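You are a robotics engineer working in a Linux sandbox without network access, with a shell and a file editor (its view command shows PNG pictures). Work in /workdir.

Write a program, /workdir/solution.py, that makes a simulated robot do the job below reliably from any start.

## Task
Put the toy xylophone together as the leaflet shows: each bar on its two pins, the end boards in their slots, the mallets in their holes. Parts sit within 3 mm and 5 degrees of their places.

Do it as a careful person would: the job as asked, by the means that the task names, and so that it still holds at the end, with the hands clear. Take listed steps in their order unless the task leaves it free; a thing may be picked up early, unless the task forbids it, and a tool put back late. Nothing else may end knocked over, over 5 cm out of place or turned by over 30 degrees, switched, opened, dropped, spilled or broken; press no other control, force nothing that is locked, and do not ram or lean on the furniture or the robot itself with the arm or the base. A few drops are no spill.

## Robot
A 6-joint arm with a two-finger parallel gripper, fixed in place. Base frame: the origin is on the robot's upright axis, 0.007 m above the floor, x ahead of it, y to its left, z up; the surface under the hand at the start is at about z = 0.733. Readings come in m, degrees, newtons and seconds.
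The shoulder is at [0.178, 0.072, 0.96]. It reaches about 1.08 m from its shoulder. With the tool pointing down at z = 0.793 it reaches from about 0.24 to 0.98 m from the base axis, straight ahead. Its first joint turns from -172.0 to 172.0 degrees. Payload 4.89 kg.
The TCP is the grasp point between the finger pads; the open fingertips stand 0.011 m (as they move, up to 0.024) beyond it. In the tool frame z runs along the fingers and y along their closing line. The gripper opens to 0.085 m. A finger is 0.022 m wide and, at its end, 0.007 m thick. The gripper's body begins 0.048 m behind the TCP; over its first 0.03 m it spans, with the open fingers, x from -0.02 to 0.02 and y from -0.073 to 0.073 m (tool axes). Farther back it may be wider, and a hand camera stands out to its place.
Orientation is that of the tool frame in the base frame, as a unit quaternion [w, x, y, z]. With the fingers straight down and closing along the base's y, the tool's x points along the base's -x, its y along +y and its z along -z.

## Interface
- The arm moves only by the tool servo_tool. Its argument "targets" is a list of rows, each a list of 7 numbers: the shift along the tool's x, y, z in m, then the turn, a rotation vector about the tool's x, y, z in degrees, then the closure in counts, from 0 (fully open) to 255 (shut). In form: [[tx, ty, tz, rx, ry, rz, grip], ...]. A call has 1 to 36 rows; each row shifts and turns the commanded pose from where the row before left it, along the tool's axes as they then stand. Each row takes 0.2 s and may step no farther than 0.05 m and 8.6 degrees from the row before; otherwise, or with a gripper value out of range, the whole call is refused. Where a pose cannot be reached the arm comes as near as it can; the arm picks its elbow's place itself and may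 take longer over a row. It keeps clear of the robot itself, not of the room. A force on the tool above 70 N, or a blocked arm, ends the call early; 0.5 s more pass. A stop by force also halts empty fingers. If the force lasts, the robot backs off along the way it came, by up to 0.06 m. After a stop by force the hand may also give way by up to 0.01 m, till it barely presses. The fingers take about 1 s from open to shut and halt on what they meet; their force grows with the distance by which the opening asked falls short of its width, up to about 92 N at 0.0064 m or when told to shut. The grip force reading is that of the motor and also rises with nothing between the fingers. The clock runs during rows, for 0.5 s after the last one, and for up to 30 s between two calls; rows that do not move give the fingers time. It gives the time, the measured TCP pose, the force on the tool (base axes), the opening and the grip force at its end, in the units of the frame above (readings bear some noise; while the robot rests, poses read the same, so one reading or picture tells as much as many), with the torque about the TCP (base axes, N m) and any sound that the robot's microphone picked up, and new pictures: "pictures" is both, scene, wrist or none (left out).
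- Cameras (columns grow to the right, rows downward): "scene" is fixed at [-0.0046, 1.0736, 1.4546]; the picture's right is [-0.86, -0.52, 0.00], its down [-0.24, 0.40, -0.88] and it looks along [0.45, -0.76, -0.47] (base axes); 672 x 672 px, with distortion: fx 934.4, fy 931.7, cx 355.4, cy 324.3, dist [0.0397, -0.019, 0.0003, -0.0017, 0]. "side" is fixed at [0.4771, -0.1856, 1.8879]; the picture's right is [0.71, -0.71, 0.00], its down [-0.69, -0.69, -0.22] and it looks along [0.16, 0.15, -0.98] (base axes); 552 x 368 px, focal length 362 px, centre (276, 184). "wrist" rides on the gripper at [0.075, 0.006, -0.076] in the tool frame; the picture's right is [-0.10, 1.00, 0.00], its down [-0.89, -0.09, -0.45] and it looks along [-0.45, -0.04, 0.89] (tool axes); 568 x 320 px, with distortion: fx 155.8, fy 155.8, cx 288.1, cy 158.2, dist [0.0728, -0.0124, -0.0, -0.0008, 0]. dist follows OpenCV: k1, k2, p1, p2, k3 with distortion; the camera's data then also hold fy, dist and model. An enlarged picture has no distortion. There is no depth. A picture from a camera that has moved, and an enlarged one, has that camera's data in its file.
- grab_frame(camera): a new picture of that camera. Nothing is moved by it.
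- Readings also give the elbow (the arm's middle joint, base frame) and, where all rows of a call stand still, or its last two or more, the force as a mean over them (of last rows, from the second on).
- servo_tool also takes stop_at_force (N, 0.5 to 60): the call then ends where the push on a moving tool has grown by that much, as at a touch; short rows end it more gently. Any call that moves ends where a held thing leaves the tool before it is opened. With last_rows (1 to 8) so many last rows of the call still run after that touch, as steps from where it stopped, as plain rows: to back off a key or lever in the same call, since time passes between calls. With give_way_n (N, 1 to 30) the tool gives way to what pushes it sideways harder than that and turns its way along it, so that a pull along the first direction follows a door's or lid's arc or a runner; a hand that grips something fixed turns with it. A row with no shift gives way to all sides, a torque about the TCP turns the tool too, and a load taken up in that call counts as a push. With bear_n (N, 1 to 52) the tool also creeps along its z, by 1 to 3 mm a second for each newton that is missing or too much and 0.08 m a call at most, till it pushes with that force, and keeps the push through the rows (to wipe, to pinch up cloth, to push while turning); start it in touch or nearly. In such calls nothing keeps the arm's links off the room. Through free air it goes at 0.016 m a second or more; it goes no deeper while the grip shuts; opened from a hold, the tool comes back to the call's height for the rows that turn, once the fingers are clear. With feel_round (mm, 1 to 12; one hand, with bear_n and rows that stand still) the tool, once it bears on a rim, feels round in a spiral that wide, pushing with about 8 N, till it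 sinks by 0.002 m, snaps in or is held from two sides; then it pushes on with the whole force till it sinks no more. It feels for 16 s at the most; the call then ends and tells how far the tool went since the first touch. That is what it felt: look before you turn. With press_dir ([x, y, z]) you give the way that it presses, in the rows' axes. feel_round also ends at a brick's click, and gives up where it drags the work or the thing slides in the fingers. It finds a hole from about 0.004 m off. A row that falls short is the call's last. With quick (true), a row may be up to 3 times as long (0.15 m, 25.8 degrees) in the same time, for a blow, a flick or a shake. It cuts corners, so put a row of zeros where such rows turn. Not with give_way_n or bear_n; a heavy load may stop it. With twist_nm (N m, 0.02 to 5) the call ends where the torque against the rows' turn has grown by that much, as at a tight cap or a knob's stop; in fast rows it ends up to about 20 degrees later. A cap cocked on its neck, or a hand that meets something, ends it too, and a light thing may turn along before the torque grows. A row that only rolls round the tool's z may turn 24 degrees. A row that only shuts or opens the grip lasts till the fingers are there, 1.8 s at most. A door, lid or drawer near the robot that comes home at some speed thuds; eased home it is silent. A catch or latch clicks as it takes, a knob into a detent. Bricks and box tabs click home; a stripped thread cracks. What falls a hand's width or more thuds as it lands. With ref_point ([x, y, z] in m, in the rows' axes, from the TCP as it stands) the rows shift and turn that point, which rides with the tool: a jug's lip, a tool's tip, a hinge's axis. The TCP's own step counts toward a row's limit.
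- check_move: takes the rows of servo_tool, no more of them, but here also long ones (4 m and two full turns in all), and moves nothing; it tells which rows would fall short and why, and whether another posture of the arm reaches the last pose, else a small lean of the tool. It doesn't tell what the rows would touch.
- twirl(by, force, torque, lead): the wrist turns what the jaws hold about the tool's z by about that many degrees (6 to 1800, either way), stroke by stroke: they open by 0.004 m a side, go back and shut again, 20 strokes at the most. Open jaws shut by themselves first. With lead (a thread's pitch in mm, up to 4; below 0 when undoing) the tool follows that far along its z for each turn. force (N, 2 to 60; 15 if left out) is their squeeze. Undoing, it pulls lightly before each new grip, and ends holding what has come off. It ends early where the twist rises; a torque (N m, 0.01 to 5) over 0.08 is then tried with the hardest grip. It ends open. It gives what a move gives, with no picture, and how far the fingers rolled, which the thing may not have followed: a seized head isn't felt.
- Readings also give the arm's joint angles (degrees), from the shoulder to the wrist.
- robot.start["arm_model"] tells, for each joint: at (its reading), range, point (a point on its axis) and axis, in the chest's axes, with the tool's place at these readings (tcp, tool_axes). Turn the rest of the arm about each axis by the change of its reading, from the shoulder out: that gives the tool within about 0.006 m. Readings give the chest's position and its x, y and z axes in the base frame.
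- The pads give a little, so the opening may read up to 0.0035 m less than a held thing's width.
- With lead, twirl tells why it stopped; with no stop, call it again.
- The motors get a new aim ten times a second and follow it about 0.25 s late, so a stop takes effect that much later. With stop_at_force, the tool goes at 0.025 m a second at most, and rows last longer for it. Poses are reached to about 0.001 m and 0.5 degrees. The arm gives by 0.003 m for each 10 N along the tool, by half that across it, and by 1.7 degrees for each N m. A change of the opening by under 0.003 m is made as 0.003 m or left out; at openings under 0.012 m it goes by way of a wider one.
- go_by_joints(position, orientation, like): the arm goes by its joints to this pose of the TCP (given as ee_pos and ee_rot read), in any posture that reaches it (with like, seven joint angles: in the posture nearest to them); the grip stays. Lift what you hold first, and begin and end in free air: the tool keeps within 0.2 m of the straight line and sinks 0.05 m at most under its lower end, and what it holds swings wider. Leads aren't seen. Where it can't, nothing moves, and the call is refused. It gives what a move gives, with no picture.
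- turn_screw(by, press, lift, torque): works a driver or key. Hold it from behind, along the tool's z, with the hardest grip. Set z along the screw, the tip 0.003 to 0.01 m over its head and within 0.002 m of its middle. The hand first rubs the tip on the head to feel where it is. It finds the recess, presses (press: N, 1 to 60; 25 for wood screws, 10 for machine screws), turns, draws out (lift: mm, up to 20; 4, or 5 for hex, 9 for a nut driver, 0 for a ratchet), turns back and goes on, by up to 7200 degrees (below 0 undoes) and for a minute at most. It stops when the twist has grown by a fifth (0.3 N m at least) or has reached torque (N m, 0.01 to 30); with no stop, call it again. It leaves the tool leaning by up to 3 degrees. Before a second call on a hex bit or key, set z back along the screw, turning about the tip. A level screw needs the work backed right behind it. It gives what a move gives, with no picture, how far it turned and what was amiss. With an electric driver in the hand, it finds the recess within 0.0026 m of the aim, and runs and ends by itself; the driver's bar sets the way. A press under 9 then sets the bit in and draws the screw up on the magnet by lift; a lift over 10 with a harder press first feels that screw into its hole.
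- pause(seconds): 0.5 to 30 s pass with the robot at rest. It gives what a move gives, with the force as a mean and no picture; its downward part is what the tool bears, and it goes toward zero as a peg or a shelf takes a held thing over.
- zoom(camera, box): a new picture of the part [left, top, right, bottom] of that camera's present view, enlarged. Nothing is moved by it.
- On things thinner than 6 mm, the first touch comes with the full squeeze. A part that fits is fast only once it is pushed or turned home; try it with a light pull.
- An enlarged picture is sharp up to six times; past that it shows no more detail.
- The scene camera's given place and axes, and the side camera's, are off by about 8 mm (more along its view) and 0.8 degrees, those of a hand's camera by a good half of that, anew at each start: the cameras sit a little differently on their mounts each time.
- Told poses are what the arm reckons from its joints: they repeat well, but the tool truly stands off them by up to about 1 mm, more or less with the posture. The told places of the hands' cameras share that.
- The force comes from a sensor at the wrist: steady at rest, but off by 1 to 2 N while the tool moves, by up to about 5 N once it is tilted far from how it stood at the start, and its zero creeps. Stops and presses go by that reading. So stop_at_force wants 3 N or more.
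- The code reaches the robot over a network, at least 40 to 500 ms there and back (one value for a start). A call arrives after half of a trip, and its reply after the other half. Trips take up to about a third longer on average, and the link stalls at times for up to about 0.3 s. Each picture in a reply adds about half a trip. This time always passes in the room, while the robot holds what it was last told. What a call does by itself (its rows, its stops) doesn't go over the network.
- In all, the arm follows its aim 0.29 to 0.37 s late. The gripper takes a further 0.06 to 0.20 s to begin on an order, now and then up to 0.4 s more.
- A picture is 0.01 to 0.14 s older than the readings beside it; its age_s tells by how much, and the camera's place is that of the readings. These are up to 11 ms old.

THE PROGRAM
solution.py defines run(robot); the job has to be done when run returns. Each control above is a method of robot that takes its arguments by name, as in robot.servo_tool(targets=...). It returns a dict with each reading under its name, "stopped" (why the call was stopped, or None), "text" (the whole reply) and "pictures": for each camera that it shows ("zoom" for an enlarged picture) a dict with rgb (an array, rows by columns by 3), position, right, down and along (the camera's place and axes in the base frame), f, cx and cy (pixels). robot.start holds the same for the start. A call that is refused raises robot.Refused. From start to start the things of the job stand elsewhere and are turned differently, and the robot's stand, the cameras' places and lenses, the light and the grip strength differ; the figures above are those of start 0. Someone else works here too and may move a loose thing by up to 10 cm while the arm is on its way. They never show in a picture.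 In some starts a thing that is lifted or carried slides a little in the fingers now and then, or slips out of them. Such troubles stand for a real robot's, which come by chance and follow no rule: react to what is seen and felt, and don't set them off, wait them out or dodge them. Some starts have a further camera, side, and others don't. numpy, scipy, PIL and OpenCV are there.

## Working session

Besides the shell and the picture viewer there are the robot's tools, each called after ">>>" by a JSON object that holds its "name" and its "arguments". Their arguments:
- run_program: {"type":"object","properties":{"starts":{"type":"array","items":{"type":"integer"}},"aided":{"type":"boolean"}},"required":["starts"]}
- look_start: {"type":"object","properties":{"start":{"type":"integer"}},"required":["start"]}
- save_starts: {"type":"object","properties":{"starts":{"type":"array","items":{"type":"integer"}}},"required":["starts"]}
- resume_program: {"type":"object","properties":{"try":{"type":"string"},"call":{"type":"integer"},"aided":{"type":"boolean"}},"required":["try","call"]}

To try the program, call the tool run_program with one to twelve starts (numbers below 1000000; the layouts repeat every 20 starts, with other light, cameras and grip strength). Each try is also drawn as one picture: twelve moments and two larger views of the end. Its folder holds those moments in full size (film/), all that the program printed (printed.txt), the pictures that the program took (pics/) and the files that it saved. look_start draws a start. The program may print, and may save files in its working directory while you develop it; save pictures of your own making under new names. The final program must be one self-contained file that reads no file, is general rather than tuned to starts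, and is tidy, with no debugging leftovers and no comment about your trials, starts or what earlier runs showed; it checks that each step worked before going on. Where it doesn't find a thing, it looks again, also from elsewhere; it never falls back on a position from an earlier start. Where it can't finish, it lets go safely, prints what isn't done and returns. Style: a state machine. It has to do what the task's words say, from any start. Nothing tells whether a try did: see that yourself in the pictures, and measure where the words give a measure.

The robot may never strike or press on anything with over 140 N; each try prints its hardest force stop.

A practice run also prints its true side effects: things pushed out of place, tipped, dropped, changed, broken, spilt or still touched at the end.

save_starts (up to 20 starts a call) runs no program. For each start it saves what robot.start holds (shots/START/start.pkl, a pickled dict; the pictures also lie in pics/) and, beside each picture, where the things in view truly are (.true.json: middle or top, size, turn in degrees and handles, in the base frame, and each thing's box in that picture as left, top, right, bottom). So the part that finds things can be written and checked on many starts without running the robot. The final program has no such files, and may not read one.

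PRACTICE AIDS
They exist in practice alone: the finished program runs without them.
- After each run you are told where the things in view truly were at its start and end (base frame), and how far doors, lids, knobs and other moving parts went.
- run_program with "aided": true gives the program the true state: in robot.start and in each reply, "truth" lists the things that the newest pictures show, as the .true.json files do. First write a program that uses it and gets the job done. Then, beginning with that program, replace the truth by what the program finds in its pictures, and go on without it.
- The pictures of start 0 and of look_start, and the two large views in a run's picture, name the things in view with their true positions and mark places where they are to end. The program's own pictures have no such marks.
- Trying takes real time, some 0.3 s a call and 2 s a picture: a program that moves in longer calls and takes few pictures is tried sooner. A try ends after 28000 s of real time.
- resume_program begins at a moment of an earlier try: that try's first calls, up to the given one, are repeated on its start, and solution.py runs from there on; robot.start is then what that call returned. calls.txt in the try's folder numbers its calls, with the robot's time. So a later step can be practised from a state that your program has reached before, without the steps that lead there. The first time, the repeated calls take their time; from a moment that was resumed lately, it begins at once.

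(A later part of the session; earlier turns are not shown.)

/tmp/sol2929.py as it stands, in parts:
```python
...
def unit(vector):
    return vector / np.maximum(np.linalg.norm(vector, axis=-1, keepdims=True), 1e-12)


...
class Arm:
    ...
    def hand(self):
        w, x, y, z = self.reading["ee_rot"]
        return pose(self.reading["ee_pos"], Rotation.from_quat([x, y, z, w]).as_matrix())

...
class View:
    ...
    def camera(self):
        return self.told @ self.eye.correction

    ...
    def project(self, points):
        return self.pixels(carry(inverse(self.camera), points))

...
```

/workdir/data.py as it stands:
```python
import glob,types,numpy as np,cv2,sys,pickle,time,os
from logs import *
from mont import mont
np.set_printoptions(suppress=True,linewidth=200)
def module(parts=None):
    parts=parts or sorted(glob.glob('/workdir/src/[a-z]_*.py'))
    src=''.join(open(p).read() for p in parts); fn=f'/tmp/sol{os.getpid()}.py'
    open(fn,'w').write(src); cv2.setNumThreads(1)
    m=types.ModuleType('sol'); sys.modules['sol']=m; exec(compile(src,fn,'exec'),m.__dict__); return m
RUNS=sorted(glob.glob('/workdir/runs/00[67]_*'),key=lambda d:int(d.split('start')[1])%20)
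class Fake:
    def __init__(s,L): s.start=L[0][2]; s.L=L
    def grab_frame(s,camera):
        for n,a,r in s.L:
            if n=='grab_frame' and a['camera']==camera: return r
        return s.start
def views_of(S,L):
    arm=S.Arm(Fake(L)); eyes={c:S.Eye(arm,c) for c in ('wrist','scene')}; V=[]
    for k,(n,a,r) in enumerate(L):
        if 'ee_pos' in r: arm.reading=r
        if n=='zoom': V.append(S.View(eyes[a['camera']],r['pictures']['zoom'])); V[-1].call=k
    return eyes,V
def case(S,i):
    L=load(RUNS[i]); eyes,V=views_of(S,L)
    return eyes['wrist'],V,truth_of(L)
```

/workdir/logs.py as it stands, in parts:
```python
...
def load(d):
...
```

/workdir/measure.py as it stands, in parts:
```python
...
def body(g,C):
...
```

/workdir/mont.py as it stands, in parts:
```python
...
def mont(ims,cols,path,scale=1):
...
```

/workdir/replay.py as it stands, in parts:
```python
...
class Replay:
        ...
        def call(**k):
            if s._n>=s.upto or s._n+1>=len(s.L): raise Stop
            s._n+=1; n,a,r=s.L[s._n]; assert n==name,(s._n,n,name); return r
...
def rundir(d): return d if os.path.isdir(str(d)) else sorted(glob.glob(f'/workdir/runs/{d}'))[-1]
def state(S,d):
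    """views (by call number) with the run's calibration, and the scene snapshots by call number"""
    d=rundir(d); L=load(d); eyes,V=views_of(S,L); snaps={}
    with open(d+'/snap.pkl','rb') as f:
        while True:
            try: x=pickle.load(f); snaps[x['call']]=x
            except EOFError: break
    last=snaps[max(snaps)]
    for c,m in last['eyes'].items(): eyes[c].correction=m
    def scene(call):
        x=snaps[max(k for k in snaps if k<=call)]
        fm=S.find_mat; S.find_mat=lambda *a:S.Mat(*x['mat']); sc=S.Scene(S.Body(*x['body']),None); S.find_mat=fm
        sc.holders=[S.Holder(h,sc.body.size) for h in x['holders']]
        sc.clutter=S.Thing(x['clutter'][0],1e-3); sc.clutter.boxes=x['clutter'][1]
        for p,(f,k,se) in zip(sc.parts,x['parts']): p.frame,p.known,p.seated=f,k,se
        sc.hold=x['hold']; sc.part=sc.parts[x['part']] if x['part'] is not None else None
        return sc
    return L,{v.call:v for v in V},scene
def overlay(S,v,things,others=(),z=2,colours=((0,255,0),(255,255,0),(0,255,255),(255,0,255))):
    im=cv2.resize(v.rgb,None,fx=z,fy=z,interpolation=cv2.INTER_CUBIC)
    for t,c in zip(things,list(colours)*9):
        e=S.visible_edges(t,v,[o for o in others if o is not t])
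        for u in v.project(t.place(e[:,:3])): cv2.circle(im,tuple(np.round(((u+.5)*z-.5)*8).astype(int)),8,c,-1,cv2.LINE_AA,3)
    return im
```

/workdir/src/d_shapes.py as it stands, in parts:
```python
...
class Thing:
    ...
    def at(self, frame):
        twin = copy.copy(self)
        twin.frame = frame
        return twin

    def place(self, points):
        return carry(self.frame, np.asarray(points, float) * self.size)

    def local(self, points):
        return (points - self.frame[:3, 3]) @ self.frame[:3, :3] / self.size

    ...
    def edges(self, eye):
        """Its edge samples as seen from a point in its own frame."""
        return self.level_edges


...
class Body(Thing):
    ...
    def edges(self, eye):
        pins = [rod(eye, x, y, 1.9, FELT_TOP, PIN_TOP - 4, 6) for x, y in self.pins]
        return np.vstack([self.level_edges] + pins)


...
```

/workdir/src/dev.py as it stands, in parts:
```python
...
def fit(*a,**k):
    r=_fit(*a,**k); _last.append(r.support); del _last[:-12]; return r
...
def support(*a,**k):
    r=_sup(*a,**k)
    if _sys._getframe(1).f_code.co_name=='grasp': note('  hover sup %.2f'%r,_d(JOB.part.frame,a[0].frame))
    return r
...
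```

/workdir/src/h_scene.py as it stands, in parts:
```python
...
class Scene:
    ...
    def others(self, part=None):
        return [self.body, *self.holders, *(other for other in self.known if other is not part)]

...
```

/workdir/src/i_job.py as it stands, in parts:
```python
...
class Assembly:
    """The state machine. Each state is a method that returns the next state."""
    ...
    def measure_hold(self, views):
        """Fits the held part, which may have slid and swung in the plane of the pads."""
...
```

View /workdir/runs/009_start0/film.png

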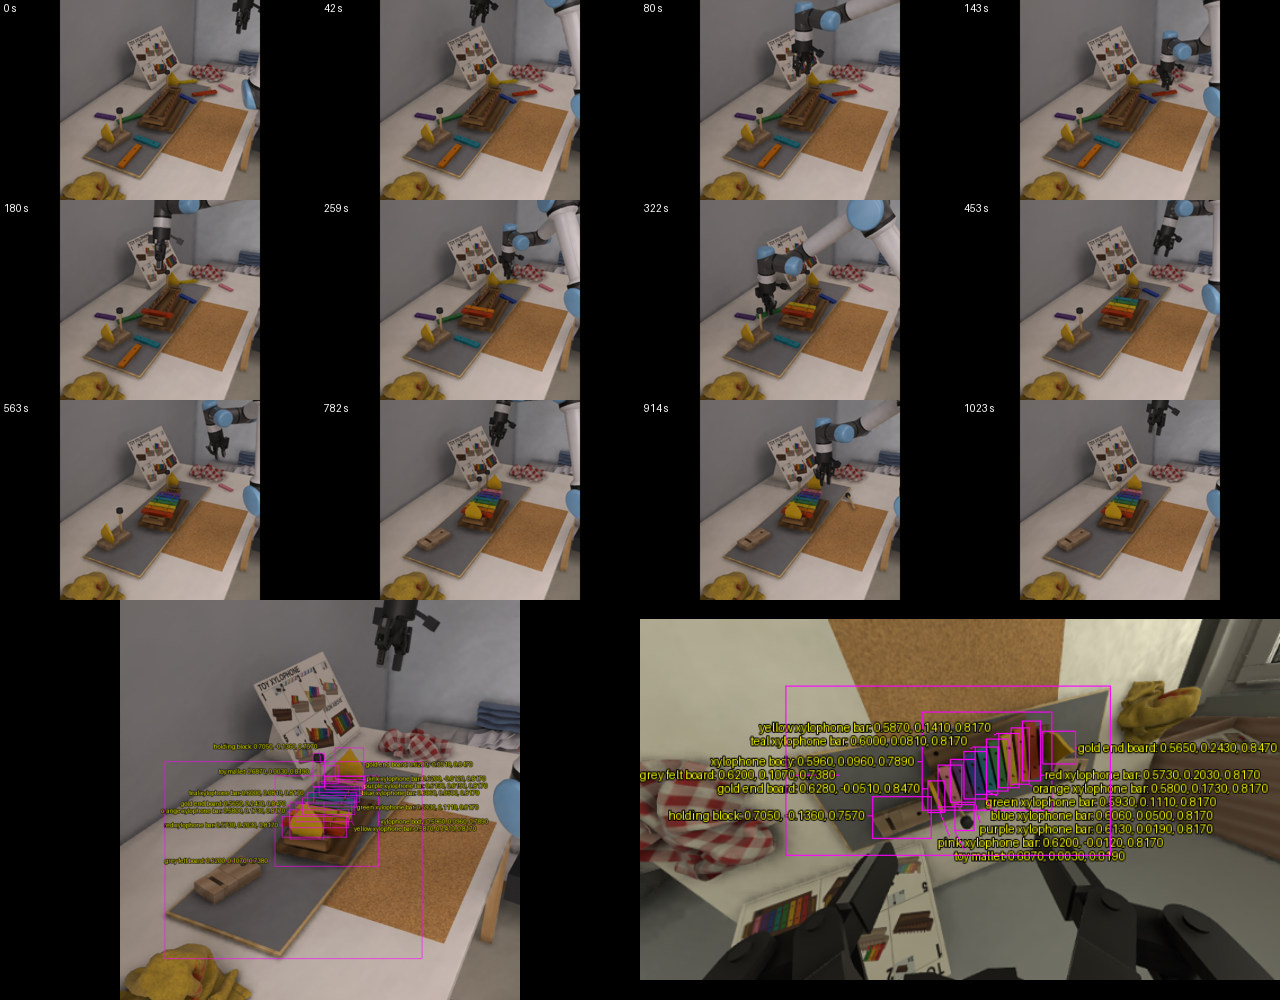

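```bash
cd /workdir && cat > ov.py <<'E'
# ov.py RUN call[:part] ... overlays of the snapshot after the call
from replay import *
S=module()
L,V,sc=state(S,sys.argv[1]); ims=[]
snaps=[]
with open(rundir(sys.argv[1])+'/snap.pkl','rb') as f:
    while True:
        try: snaps.append(pickle.load(f)['call'])
        except EOFError: break
for a in sys.argv[2:]:
    k,*p=a.split(':'); k=int(k); nxt=min([c for c in snaps if c>k]+[max(snaps)]); s=sc(nxt)
    part=(s.body if p[0]=='b' else s.parts[int(p[0])]) if p else s.part
    for c in V:
        if k<c<=nxt:
            im=overlay(S,V[c],[part],s.others(part),z=1 if V[c].eye.name=='wrist' else 0.75)
            cv2.putText(im,str(c),(3,14),0,.5,(255,255,255)); ims.append(im)
mont(ims,3,'v/a.png')
E
python3 ov.py 009_start0 411:11 421 453; python3 ov.py 009_start0 411:11 421 455
```

```text
(no output)
```

View /workdir/v/a.png

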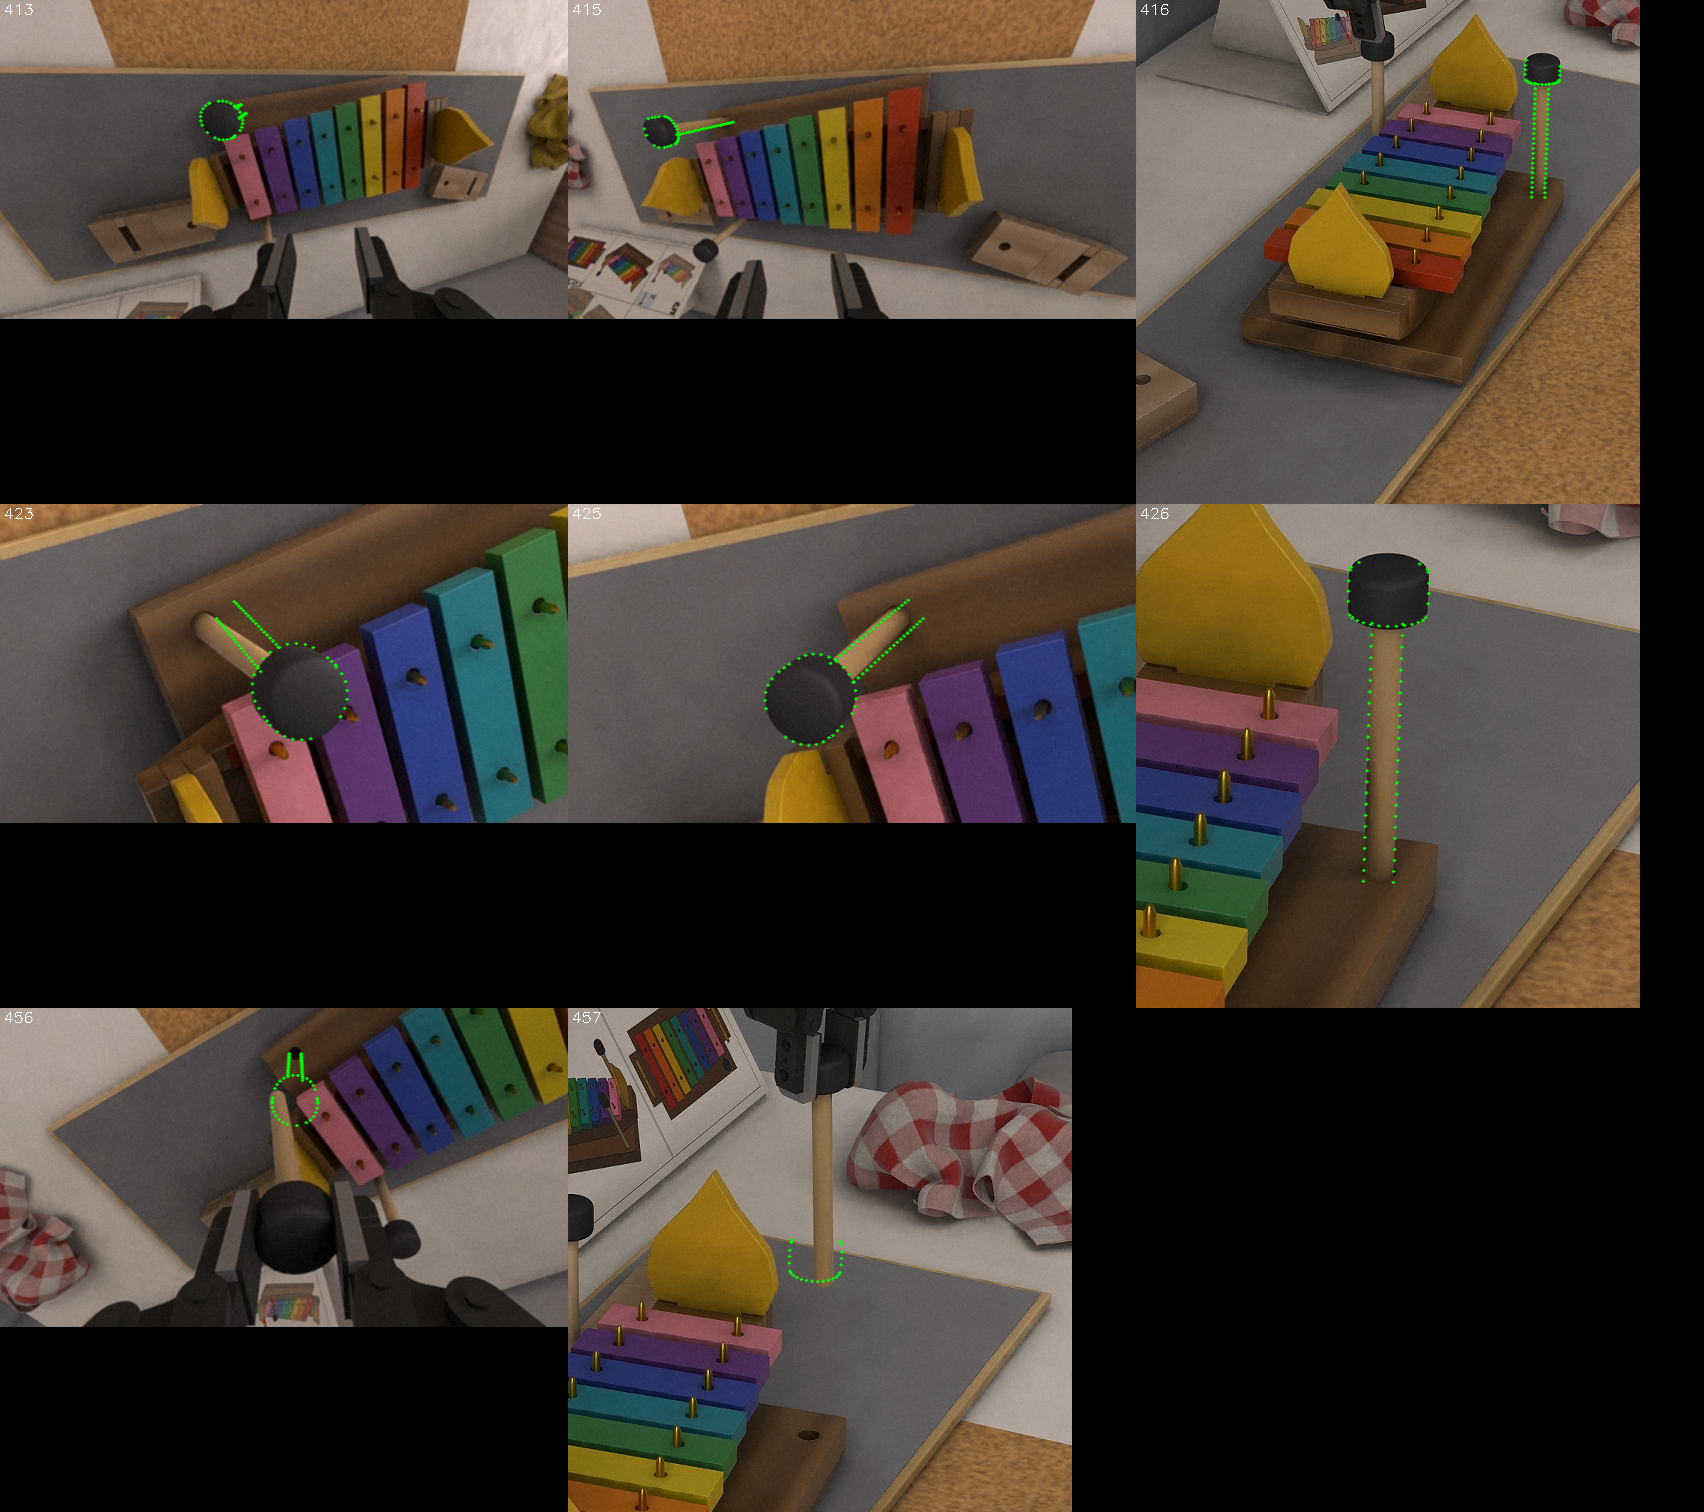

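```bash
cd /workdir && cat > an.py <<'E'
# an.py GLOB : compact anomaly summary of dev.txt
import sys,glob,re,numpy as np
NORMAL='CHOOSE INSPECT GRASP CARRY INSERT INSPECT'.split()
num=lambda s:[float(x) for x in re.findall(r'-?\d+\.?\d*',s)]
for d in sorted(glob.glob('/workdir/runs/'+sys.argv[1]),key=lambda d:(d.split('_')[0],int(d.split('start')[1]))):
    groups=[[]]
    for l in open(d+'/dev.txt'):
        if l.startswith('== CHOOSE'): groups.append([])
        groups[-1].append(l.rstrip())
    print(d.split('/')[-1],[l for g in groups for l in g if l.startswith('==')][-1].split('call')[1])
    for g in groups:
        st=[l.split()[1] for l in g if l.startswith('==')]; hd=[l for l in g if l.startswith('==')]; notes=[]
        for l in g:
            w=l.split(); v=num(l)
            if w[0]=='hold' and (np.linalg.norm(v[:3])>2.5 or np.linalg.norm(v[3:6])>2.5 or min(v[6:-2])<.75): notes.append('hold %s %.0fdeg %s'%(np.round(v[:3]),np.linalg.norm(v[3:6]),v[6:-2]))
            if w[0]=='hover' and v[0]<.75: notes.append('hover%.2f'%v[0])
            if w[0]=='TOUCH' and (v[0]!=5 or v[3]>4): notes.append('touch%d@%.0f'%(v[0],v[3]))
            if w[0]=='SEND': notes.append(l[2:90])
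            if w[0]=='body' and (w[1]=='False' or np.linalg.norm(v[:3])>1): notes.append('body%s %.1f s%.2f'%(w[1][0],np.linalg.norm(v[:3]),v[6]))
            if w[0]=='track' and ('False' in w or v[6]<.75 or 1.8<v[7]<20 or (v[7]<20 and v[8]>2.5)): notes.append('track %s %s s%.2f m%.1f/%.1f'%(w[1],'F' if 'False' in w else '',*v[6:9]))
            if w[0]=='find' and ('None' in w or v[0]<.75 or 'SURVEY' not in st): notes.append(l[2:])
            if w[0]=='camera' and v[0]<.75: notes.append(l)
        if (st!=NORMAL and st not in (['SURVEY'],['CHOOSE','REVIEW'])) or notes:
            print('  ',' '.join(hd[min(1,len(hd)-1)].split()[2:-2]),'' if st==NORMAL else ','.join(s[:3] if s[:3]!='INS' else s[:4] for s in st[1:])[:110],'|','; '.join(notes)[:int(sys.argv[2]) if len(sys.argv)>2 else 260])
E
python3 an.py '009*' 200; cat > t16.py <<'E'
from replay import *
S=module(); ims=[]
for run,k0 in (('009_start0',372),('009_start0',398)):
    L,V,sc=state(S,run); s=sc(k0); vs=[V[k0+1],V[k0+2]]; hand=vs[0].fingers.frame
    p=S.fit(s.part.at(hand@s.hold),vs,(2,1,.6),s.others(s.part),tilt=5)
    for v in vs:
        eye=p.local(v.camera[:3,3]); side=S.unit(np.array([-eye[1],eye[0],0])); res=.18
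        xs=np.arange(-25,25,res); zs=np.arange(145,-15,-res)
        G=xs[None,:,None]*side+zs[:,None,None]*S.UP
        im=cv2.remap(v.rgb,v.project(p.place(G)).astype(np.float32),None,cv2.INTER_CUBIC); im=(255*(im/255)**.6).astype(np.uint8)
        n=np.cross(side,S.UP)
        for e in p.edges(eye)[:,:3]:
            q=eye+(e-eye)*(eye@n)/((eye-e)@n); cv2.circle(im,(int(round((q@side+25)/res)),int(round((145-q[2])/res))),1,(0,255,0),-1)
        ims.append(im)
mont(ims,4,'v/a.png')
E
python3 t16.py
```

```text
009_start0  515 t=1012 real=997
   yellow bar call 117  | hover0.68
   blue bar call 194 INSP,GRA,INSP,SEA,INSP,GRA,CAR,INSE,INSP | hover0.04; track blue F s0.03 m165.7/29.6; track mallet  s0.71 m161.9/0.5; find blue bar 0.99 [ 592.3 -168.3  750.5] tilt 2
   mallet call 359  | touch5@4; track mallet  s0.96 m2.2/0.3
   mallet call 385  | touch5@4; track mallet  s0.98 m2.1/0.4
   mallet call 411 REV | track mallet  s0.91 m2.7/1.2; track mallet  s0.81 m16.8/7.5
   mallet call 416 INSP | track mallet  s0.97 m2.1/0.4
   mallet call 421 INSP,GRA,INSP,GRA,INSP,GRA,CAR,INSE,INSP,SEA,INSP,SEA,INSP,SEA,INSP,GRA,DRA,GIV | track mallet  s0.59 m13.4/5.9; hover0.60; track mallet  s0.67 m12.9/5.6; hover0.52; track mallet  s0.67 m14.2/6.2; hover0.55; hold [-20.  -0.   1.] 9deg [0.52, 0.44]; track mallet F s0.16 m0.2/0.0; fi
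009_start1  1011 t=1917 real=1817
   yellow bar call 115  | hold [-0.  0. -4.] 0deg [0.88, 0.99]
   end board call 318 INSP,GRA,CAR,INSE,INSE,INSP | touch5@8; hold [ 0. -0. -5.] 0deg [0.91, 0.94]
   mallet call 354 INSP,GRA,CAR,INSE,INSP,GRA,CAR,INSE,INSE,INSE,INSE,INSP | hold [1. 1. 0.] 0deg [0.97, 0.38]; track mallet  s0.85 m3.0/1.2; hold [ 2. -0.  1.] 1deg [0.51, 0.91]; touch5@24; hold [ 0. -0.  0.] 0deg [0.6, 0.9]; touch5@5; touch5@6; touch5@4; track mallet  s0.78 
   mallet call 428 INSP,GRA,CAR,INSE,INSP,GRA,CAR,INSE,INSP | touch5@5; track mallet  s0.91 m2.7/0.6; touch5@6; track mallet  s0.92 m2.4/0.3
   mallet call 483 REV | track mallet  s0.95 m2.5/0.5; track mallet  s0.86 m6.8/2.5
   mallet call 488 INSP | track mallet  s0.82 m2.1/0.5
   mallet call 493 REV | track mallet  s0.90 m2.5/0.2; track mallet  s0.89 m3.1/0.7
   mallet call 498 INSP,GRA,CAR,INSE,INSP,GRA,CAR,INSE,INSE,INSE,INSP | track mallet  s0.82 m4.7/1.6; touch5@5; track mallet  s0.76 m4.8/3.5; touch5@5; touch5@5; touch5@4; track mallet  s0.83 m2.4/1.6
   mallet call 570 INSP,GRA,INSP,GRA,CAR,INSE,INSE,INSP,SEA,INSP,SEA,INSP,SEA,INSP,SEA,INSP,SEA,INSP,SEA,INSP,SEA,INSP,SEA,INSP,S | track mallet  s0.89 m8.5/3.5; hover0.60; track mallet  s0.72 m12.0/5.2; hover0.67; hold [-2. -0. -1.] 1deg [0.47, 0.83]; touch5@22; hold [36. -0.  9.] 18deg [0.81, 0.36]; track mallet F s0.28 m0.0/0.0
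009_start2  434 t=920 real=870
   mallet call 346  | bodyT 1.3 s0.69; touch5@5; bodyT 1.3 s0.74; track mallet  s0.92 m2.2/0.2
   mallet call 373  | track mallet  s0.93 m2.3/0.3
   mallet call 399 REV | track purple  s0.86 m1.3/4.9; track mallet  s0.91 m1.9/0.4; track mallet  s0.84 m6.0/3.0
   purple bar call 404 INSP | 
   mallet call 409 INSP | track mallet  s0.94 m2.2/0.3
   mallet call 414 REV | track purple  s0.84 m1.3/4.9; track mallet  s0.92 m1.9/0.8; track mallet  s0.94 m2.9/1.4
   purple bar call 419 INSP | 
   mallet call 424 INSP | track mallet  s0.93 m2.2/0.3
   mallet call 429 REV,GIV | track purple  s0.85 m1.3/4.9; track mallet  s0.96 m5.9/2.2; track mallet  s0.95 m2.7/1.2
009_start3  444 t=837 real=803
   yellow bar call 119  | hold [-0.  0. -4.] 0deg [0.93, 1.0]
   green bar call 149  | track green  s0.91 m1.1/2.6
   purple bar call 241  | hold [ 0.  0. -0.] 1deg [0.72, 0.97]
   mallet call 349  | touch5@4; track mallet  s0.91 m2.3/0.9
   mallet call 377  | touch5@4; track mallet  s0.92 m1.9/0.2
   mallet call 404 REV | track green  s0.83 m1.6/9.7; track teal  s0.83 m0.7/3.4; track blue  s0.88 m1.1/3.0; track mallet  s0.91 m4.4/1.7
   green bar call 409 INSP | 
   mallet call 414 INSP | track mallet  s0.95 m2.2/0.6
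   mallet call 419 REV | track green  s0.80 m1.9/10.9; track teal  s0.78 m1.1/6.0; track blue  s0.90 m1.2/6.4
   green bar call 424 INSP | 
   teal bar call 429 INSP | 
   blue bar call 434 INSP | 
   blue bar call 439 REV,GIV | track green  s0.79 m2.0/11.5; track teal  s0.75 m0.9/2.8; track blue  s0.87 m1.1/2.9
```

View /workdir/v/a.png

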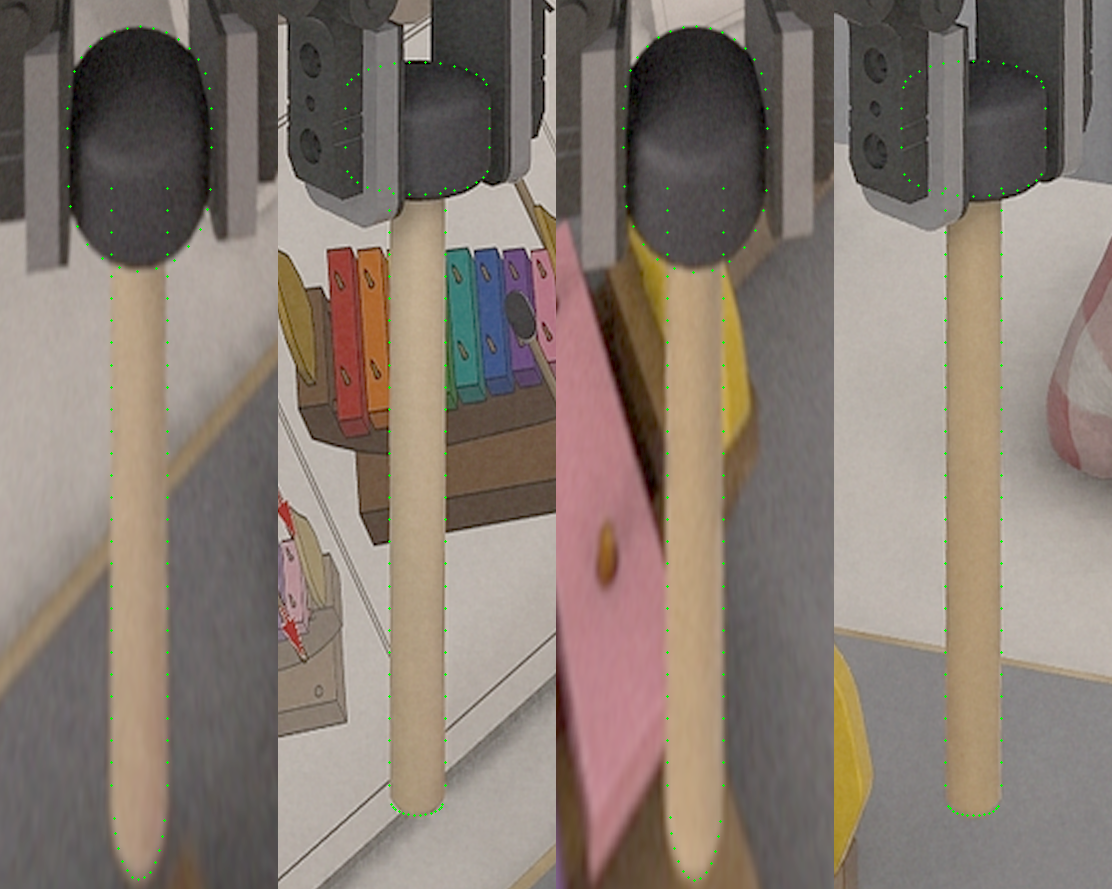

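```bash
cd /workdir && awk '/INSPECT mallet call 354/{n++} n>=1' runs/009_start1/dev.txt | cut -c1-130 | head -48; cat > ovh.py <<'E'
# ovh.py RUN call ... : overlays of held part (refit) and body in INSERT views
from replay import *
S=module(); L,V,sc=state(S,sys.argv[1]); ims=[]
for k0 in map(int,sys.argv[2:]):
    s=sc(k0); vs=[V[k0+1],V[k0+2]]; hand=vs[0].fingers.frame
    A=S.Assembly.__new__(S.Assembly); A.part=s.part; A.scene=s; A.hold=s.hold; A.width=L[k0][2].get('grip_width',.024); A.arm=types.SimpleNamespace(hand=hand)
    A.measure_hold(vs); p=s.part
    for v in vs:
        b=S.fit(s.body,[v],(2,1,.6),s.known+s.holders,shift=(5,5,0),yaw=2); print(k0,v.eye.name,'body',(b.frame-s.body.frame)[:3,3].round(4)*1e3,round(b.support,2),'part',round(S.support(p,[v],s.others(p)),2))
        ims.append(overlay(S,v,[p,s.body],s.others(),z=1.6 if v.eye.name=='wrist' else .9))
mont(ims,2,'v/a.png')
E
python3 ovh.py 009_start1 $(grep "INSERT mallet" runs/009_start1/dev.txt | head -2 | awk '{print $5}')
```

```text
== INSPECT mallet call 354 t=702 real=682
  track mallet True [ 0.1 -0.5 -0.4] [-0.3 -0.   6.6] sup 0.90 misfit 142.6 0.4 tilt 0.4
== GRASP mallet call 358 t=708 real=687
  grasp c0.0 (0, 0, 122) ang[-8.   0.1  0.4] op13
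  settle [-0.1 -0.6  0.5]
  hover sup 0.98 [-0.2  0.8  0.1] [0.4 0.1 4. ]
== CARRY mallet call 368 t=726 real=700
  release short 0.0 ang [-13.3  -0.2   0.1]
== INSERT mallet call 370 t=733 real=707
  hold [0.8 0.7 0. ] [ 0.3 -0.3  0. ] ['0.97', '0.38'] open 26.9/26.9
  body True [-0.4  0.4  0. ] [ 0.   0.  -0.1] sup 0.78
  release short 0.0 ang [-13.3   0.1   0.3]
  settle [ 0.5 -0.1  0.3]
  TOUCH 5 [-0.2  0.7  3.9] [0.2, 0.4, 1.6] stopped in row 15: the force on the tool changed by as much 
== INSPECT mallet call 380 t=751 real=724
  body True [ 0.2 -0.4  0. ] [0. 0. 0.] sup 0.67
  track mallet True [-1.1  2.   1.9] [0.9 0.7 3.6] sup 0.85 misfit 3.0 1.2 tilt 1.2
== GRASP mallet call 385 t=757 real=730
  grasp c0.1 (0, 0, 122) ang[ 5.3  0.1 -1. ] op13
  settle [ 0.2 -0.2 -0. ]
  hover sup 1.00 [ 1.2 -2.1  0.2] [-1.  -0.5  0.8]
== CARRY mallet call 392 t=770 real=739
  release short 0.0 ang [-13.3  -0.2   0. ]
== INSERT mallet call 394 t=777 real=745
  hold [ 1.9 -0.4  1.1] [-0.1 -0.5  0. ] ['0.51', '0.91'] open 26.9/26.9
  body True [-0.1  0.5  0. ] [ 0.   0.  -0.1] sup 0.78
  release short 0.0 ang [-13.4   0.2  -0.1]
  settle [-0.5  0.  -0.3]
  TOUCH 5 [ 0.5 -0.5 23.8] [0.4, 0.2, 1.2] stopped in row 5: the force on the tool changed by as much a
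== INSERT mallet call 401 t=792 real=760
  hold [ 0.  -0.4  0.1] [-0.2 -0.1  0. ] ['0.60', '0.90'] open 26.9/26.9
  body True [-0.1 -0.1  0. ] [0. 0. 0.] sup 0.77
  release short 0.0 ang [-13.4   0.3  -0.3]
  settle [ 0.1 -0.2 -0.3]
  TOUCH 5 [ 0.6 -0.8  5.4] [0.4, 0.7, 1.6] stopped in row 15: the force on the tool changed by as much 
== INSERT mallet call 407 t=807 real=777
  hold [ 1.6 -0.4 -0. ] [-0.2 -0.7  0. ] ['0.75', '0.91'] open 26.9/26.9
  body True [0.  0.1 0. ] [ 0.  0. -0.] sup 0.76
  release short 0.0 ang [-13.4   1.   -0.6]
  settle [-0.2  0.2 -0.4]
  TOUCH 5 [ 0.5 -0.6  5.5] [1.0, 0.4, 1.7] stopped in row 15: the force on the tool changed by as much 
== INSERT mallet call 415 t=825 real=795
  hold [ 2.2 -0.2 -0.2] [-0.2 -0.9  0. ] ['0.84', '0.83'] open 26.9/26.9
  body True [-0.   0.2  0. ] [ 0.   0.  -0.1] sup 0.77
  release short 0.0 ang [-13.5   1.9  -1.1]
  settle [-0.1  0.2  0.4]
  TOUCH 5 [ 0.5 -0.7  4.2] [0.8, 0.2, 2.2] stopped in row 15: the force on the tool changed by as much 
== INSPECT mallet call 423 t=842 real=813
370 wrist body [0.5 0.1 0. ] 0.93 part 0.97
370 scene body [0.2 0.5 0. ] 0.7 part 0.38
394 wrist body [ 0.5 -0.3  0. ] 0.93 part 0.51
394 scene body [0.1 0.4 0. ] 0.69 part 0.91
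```

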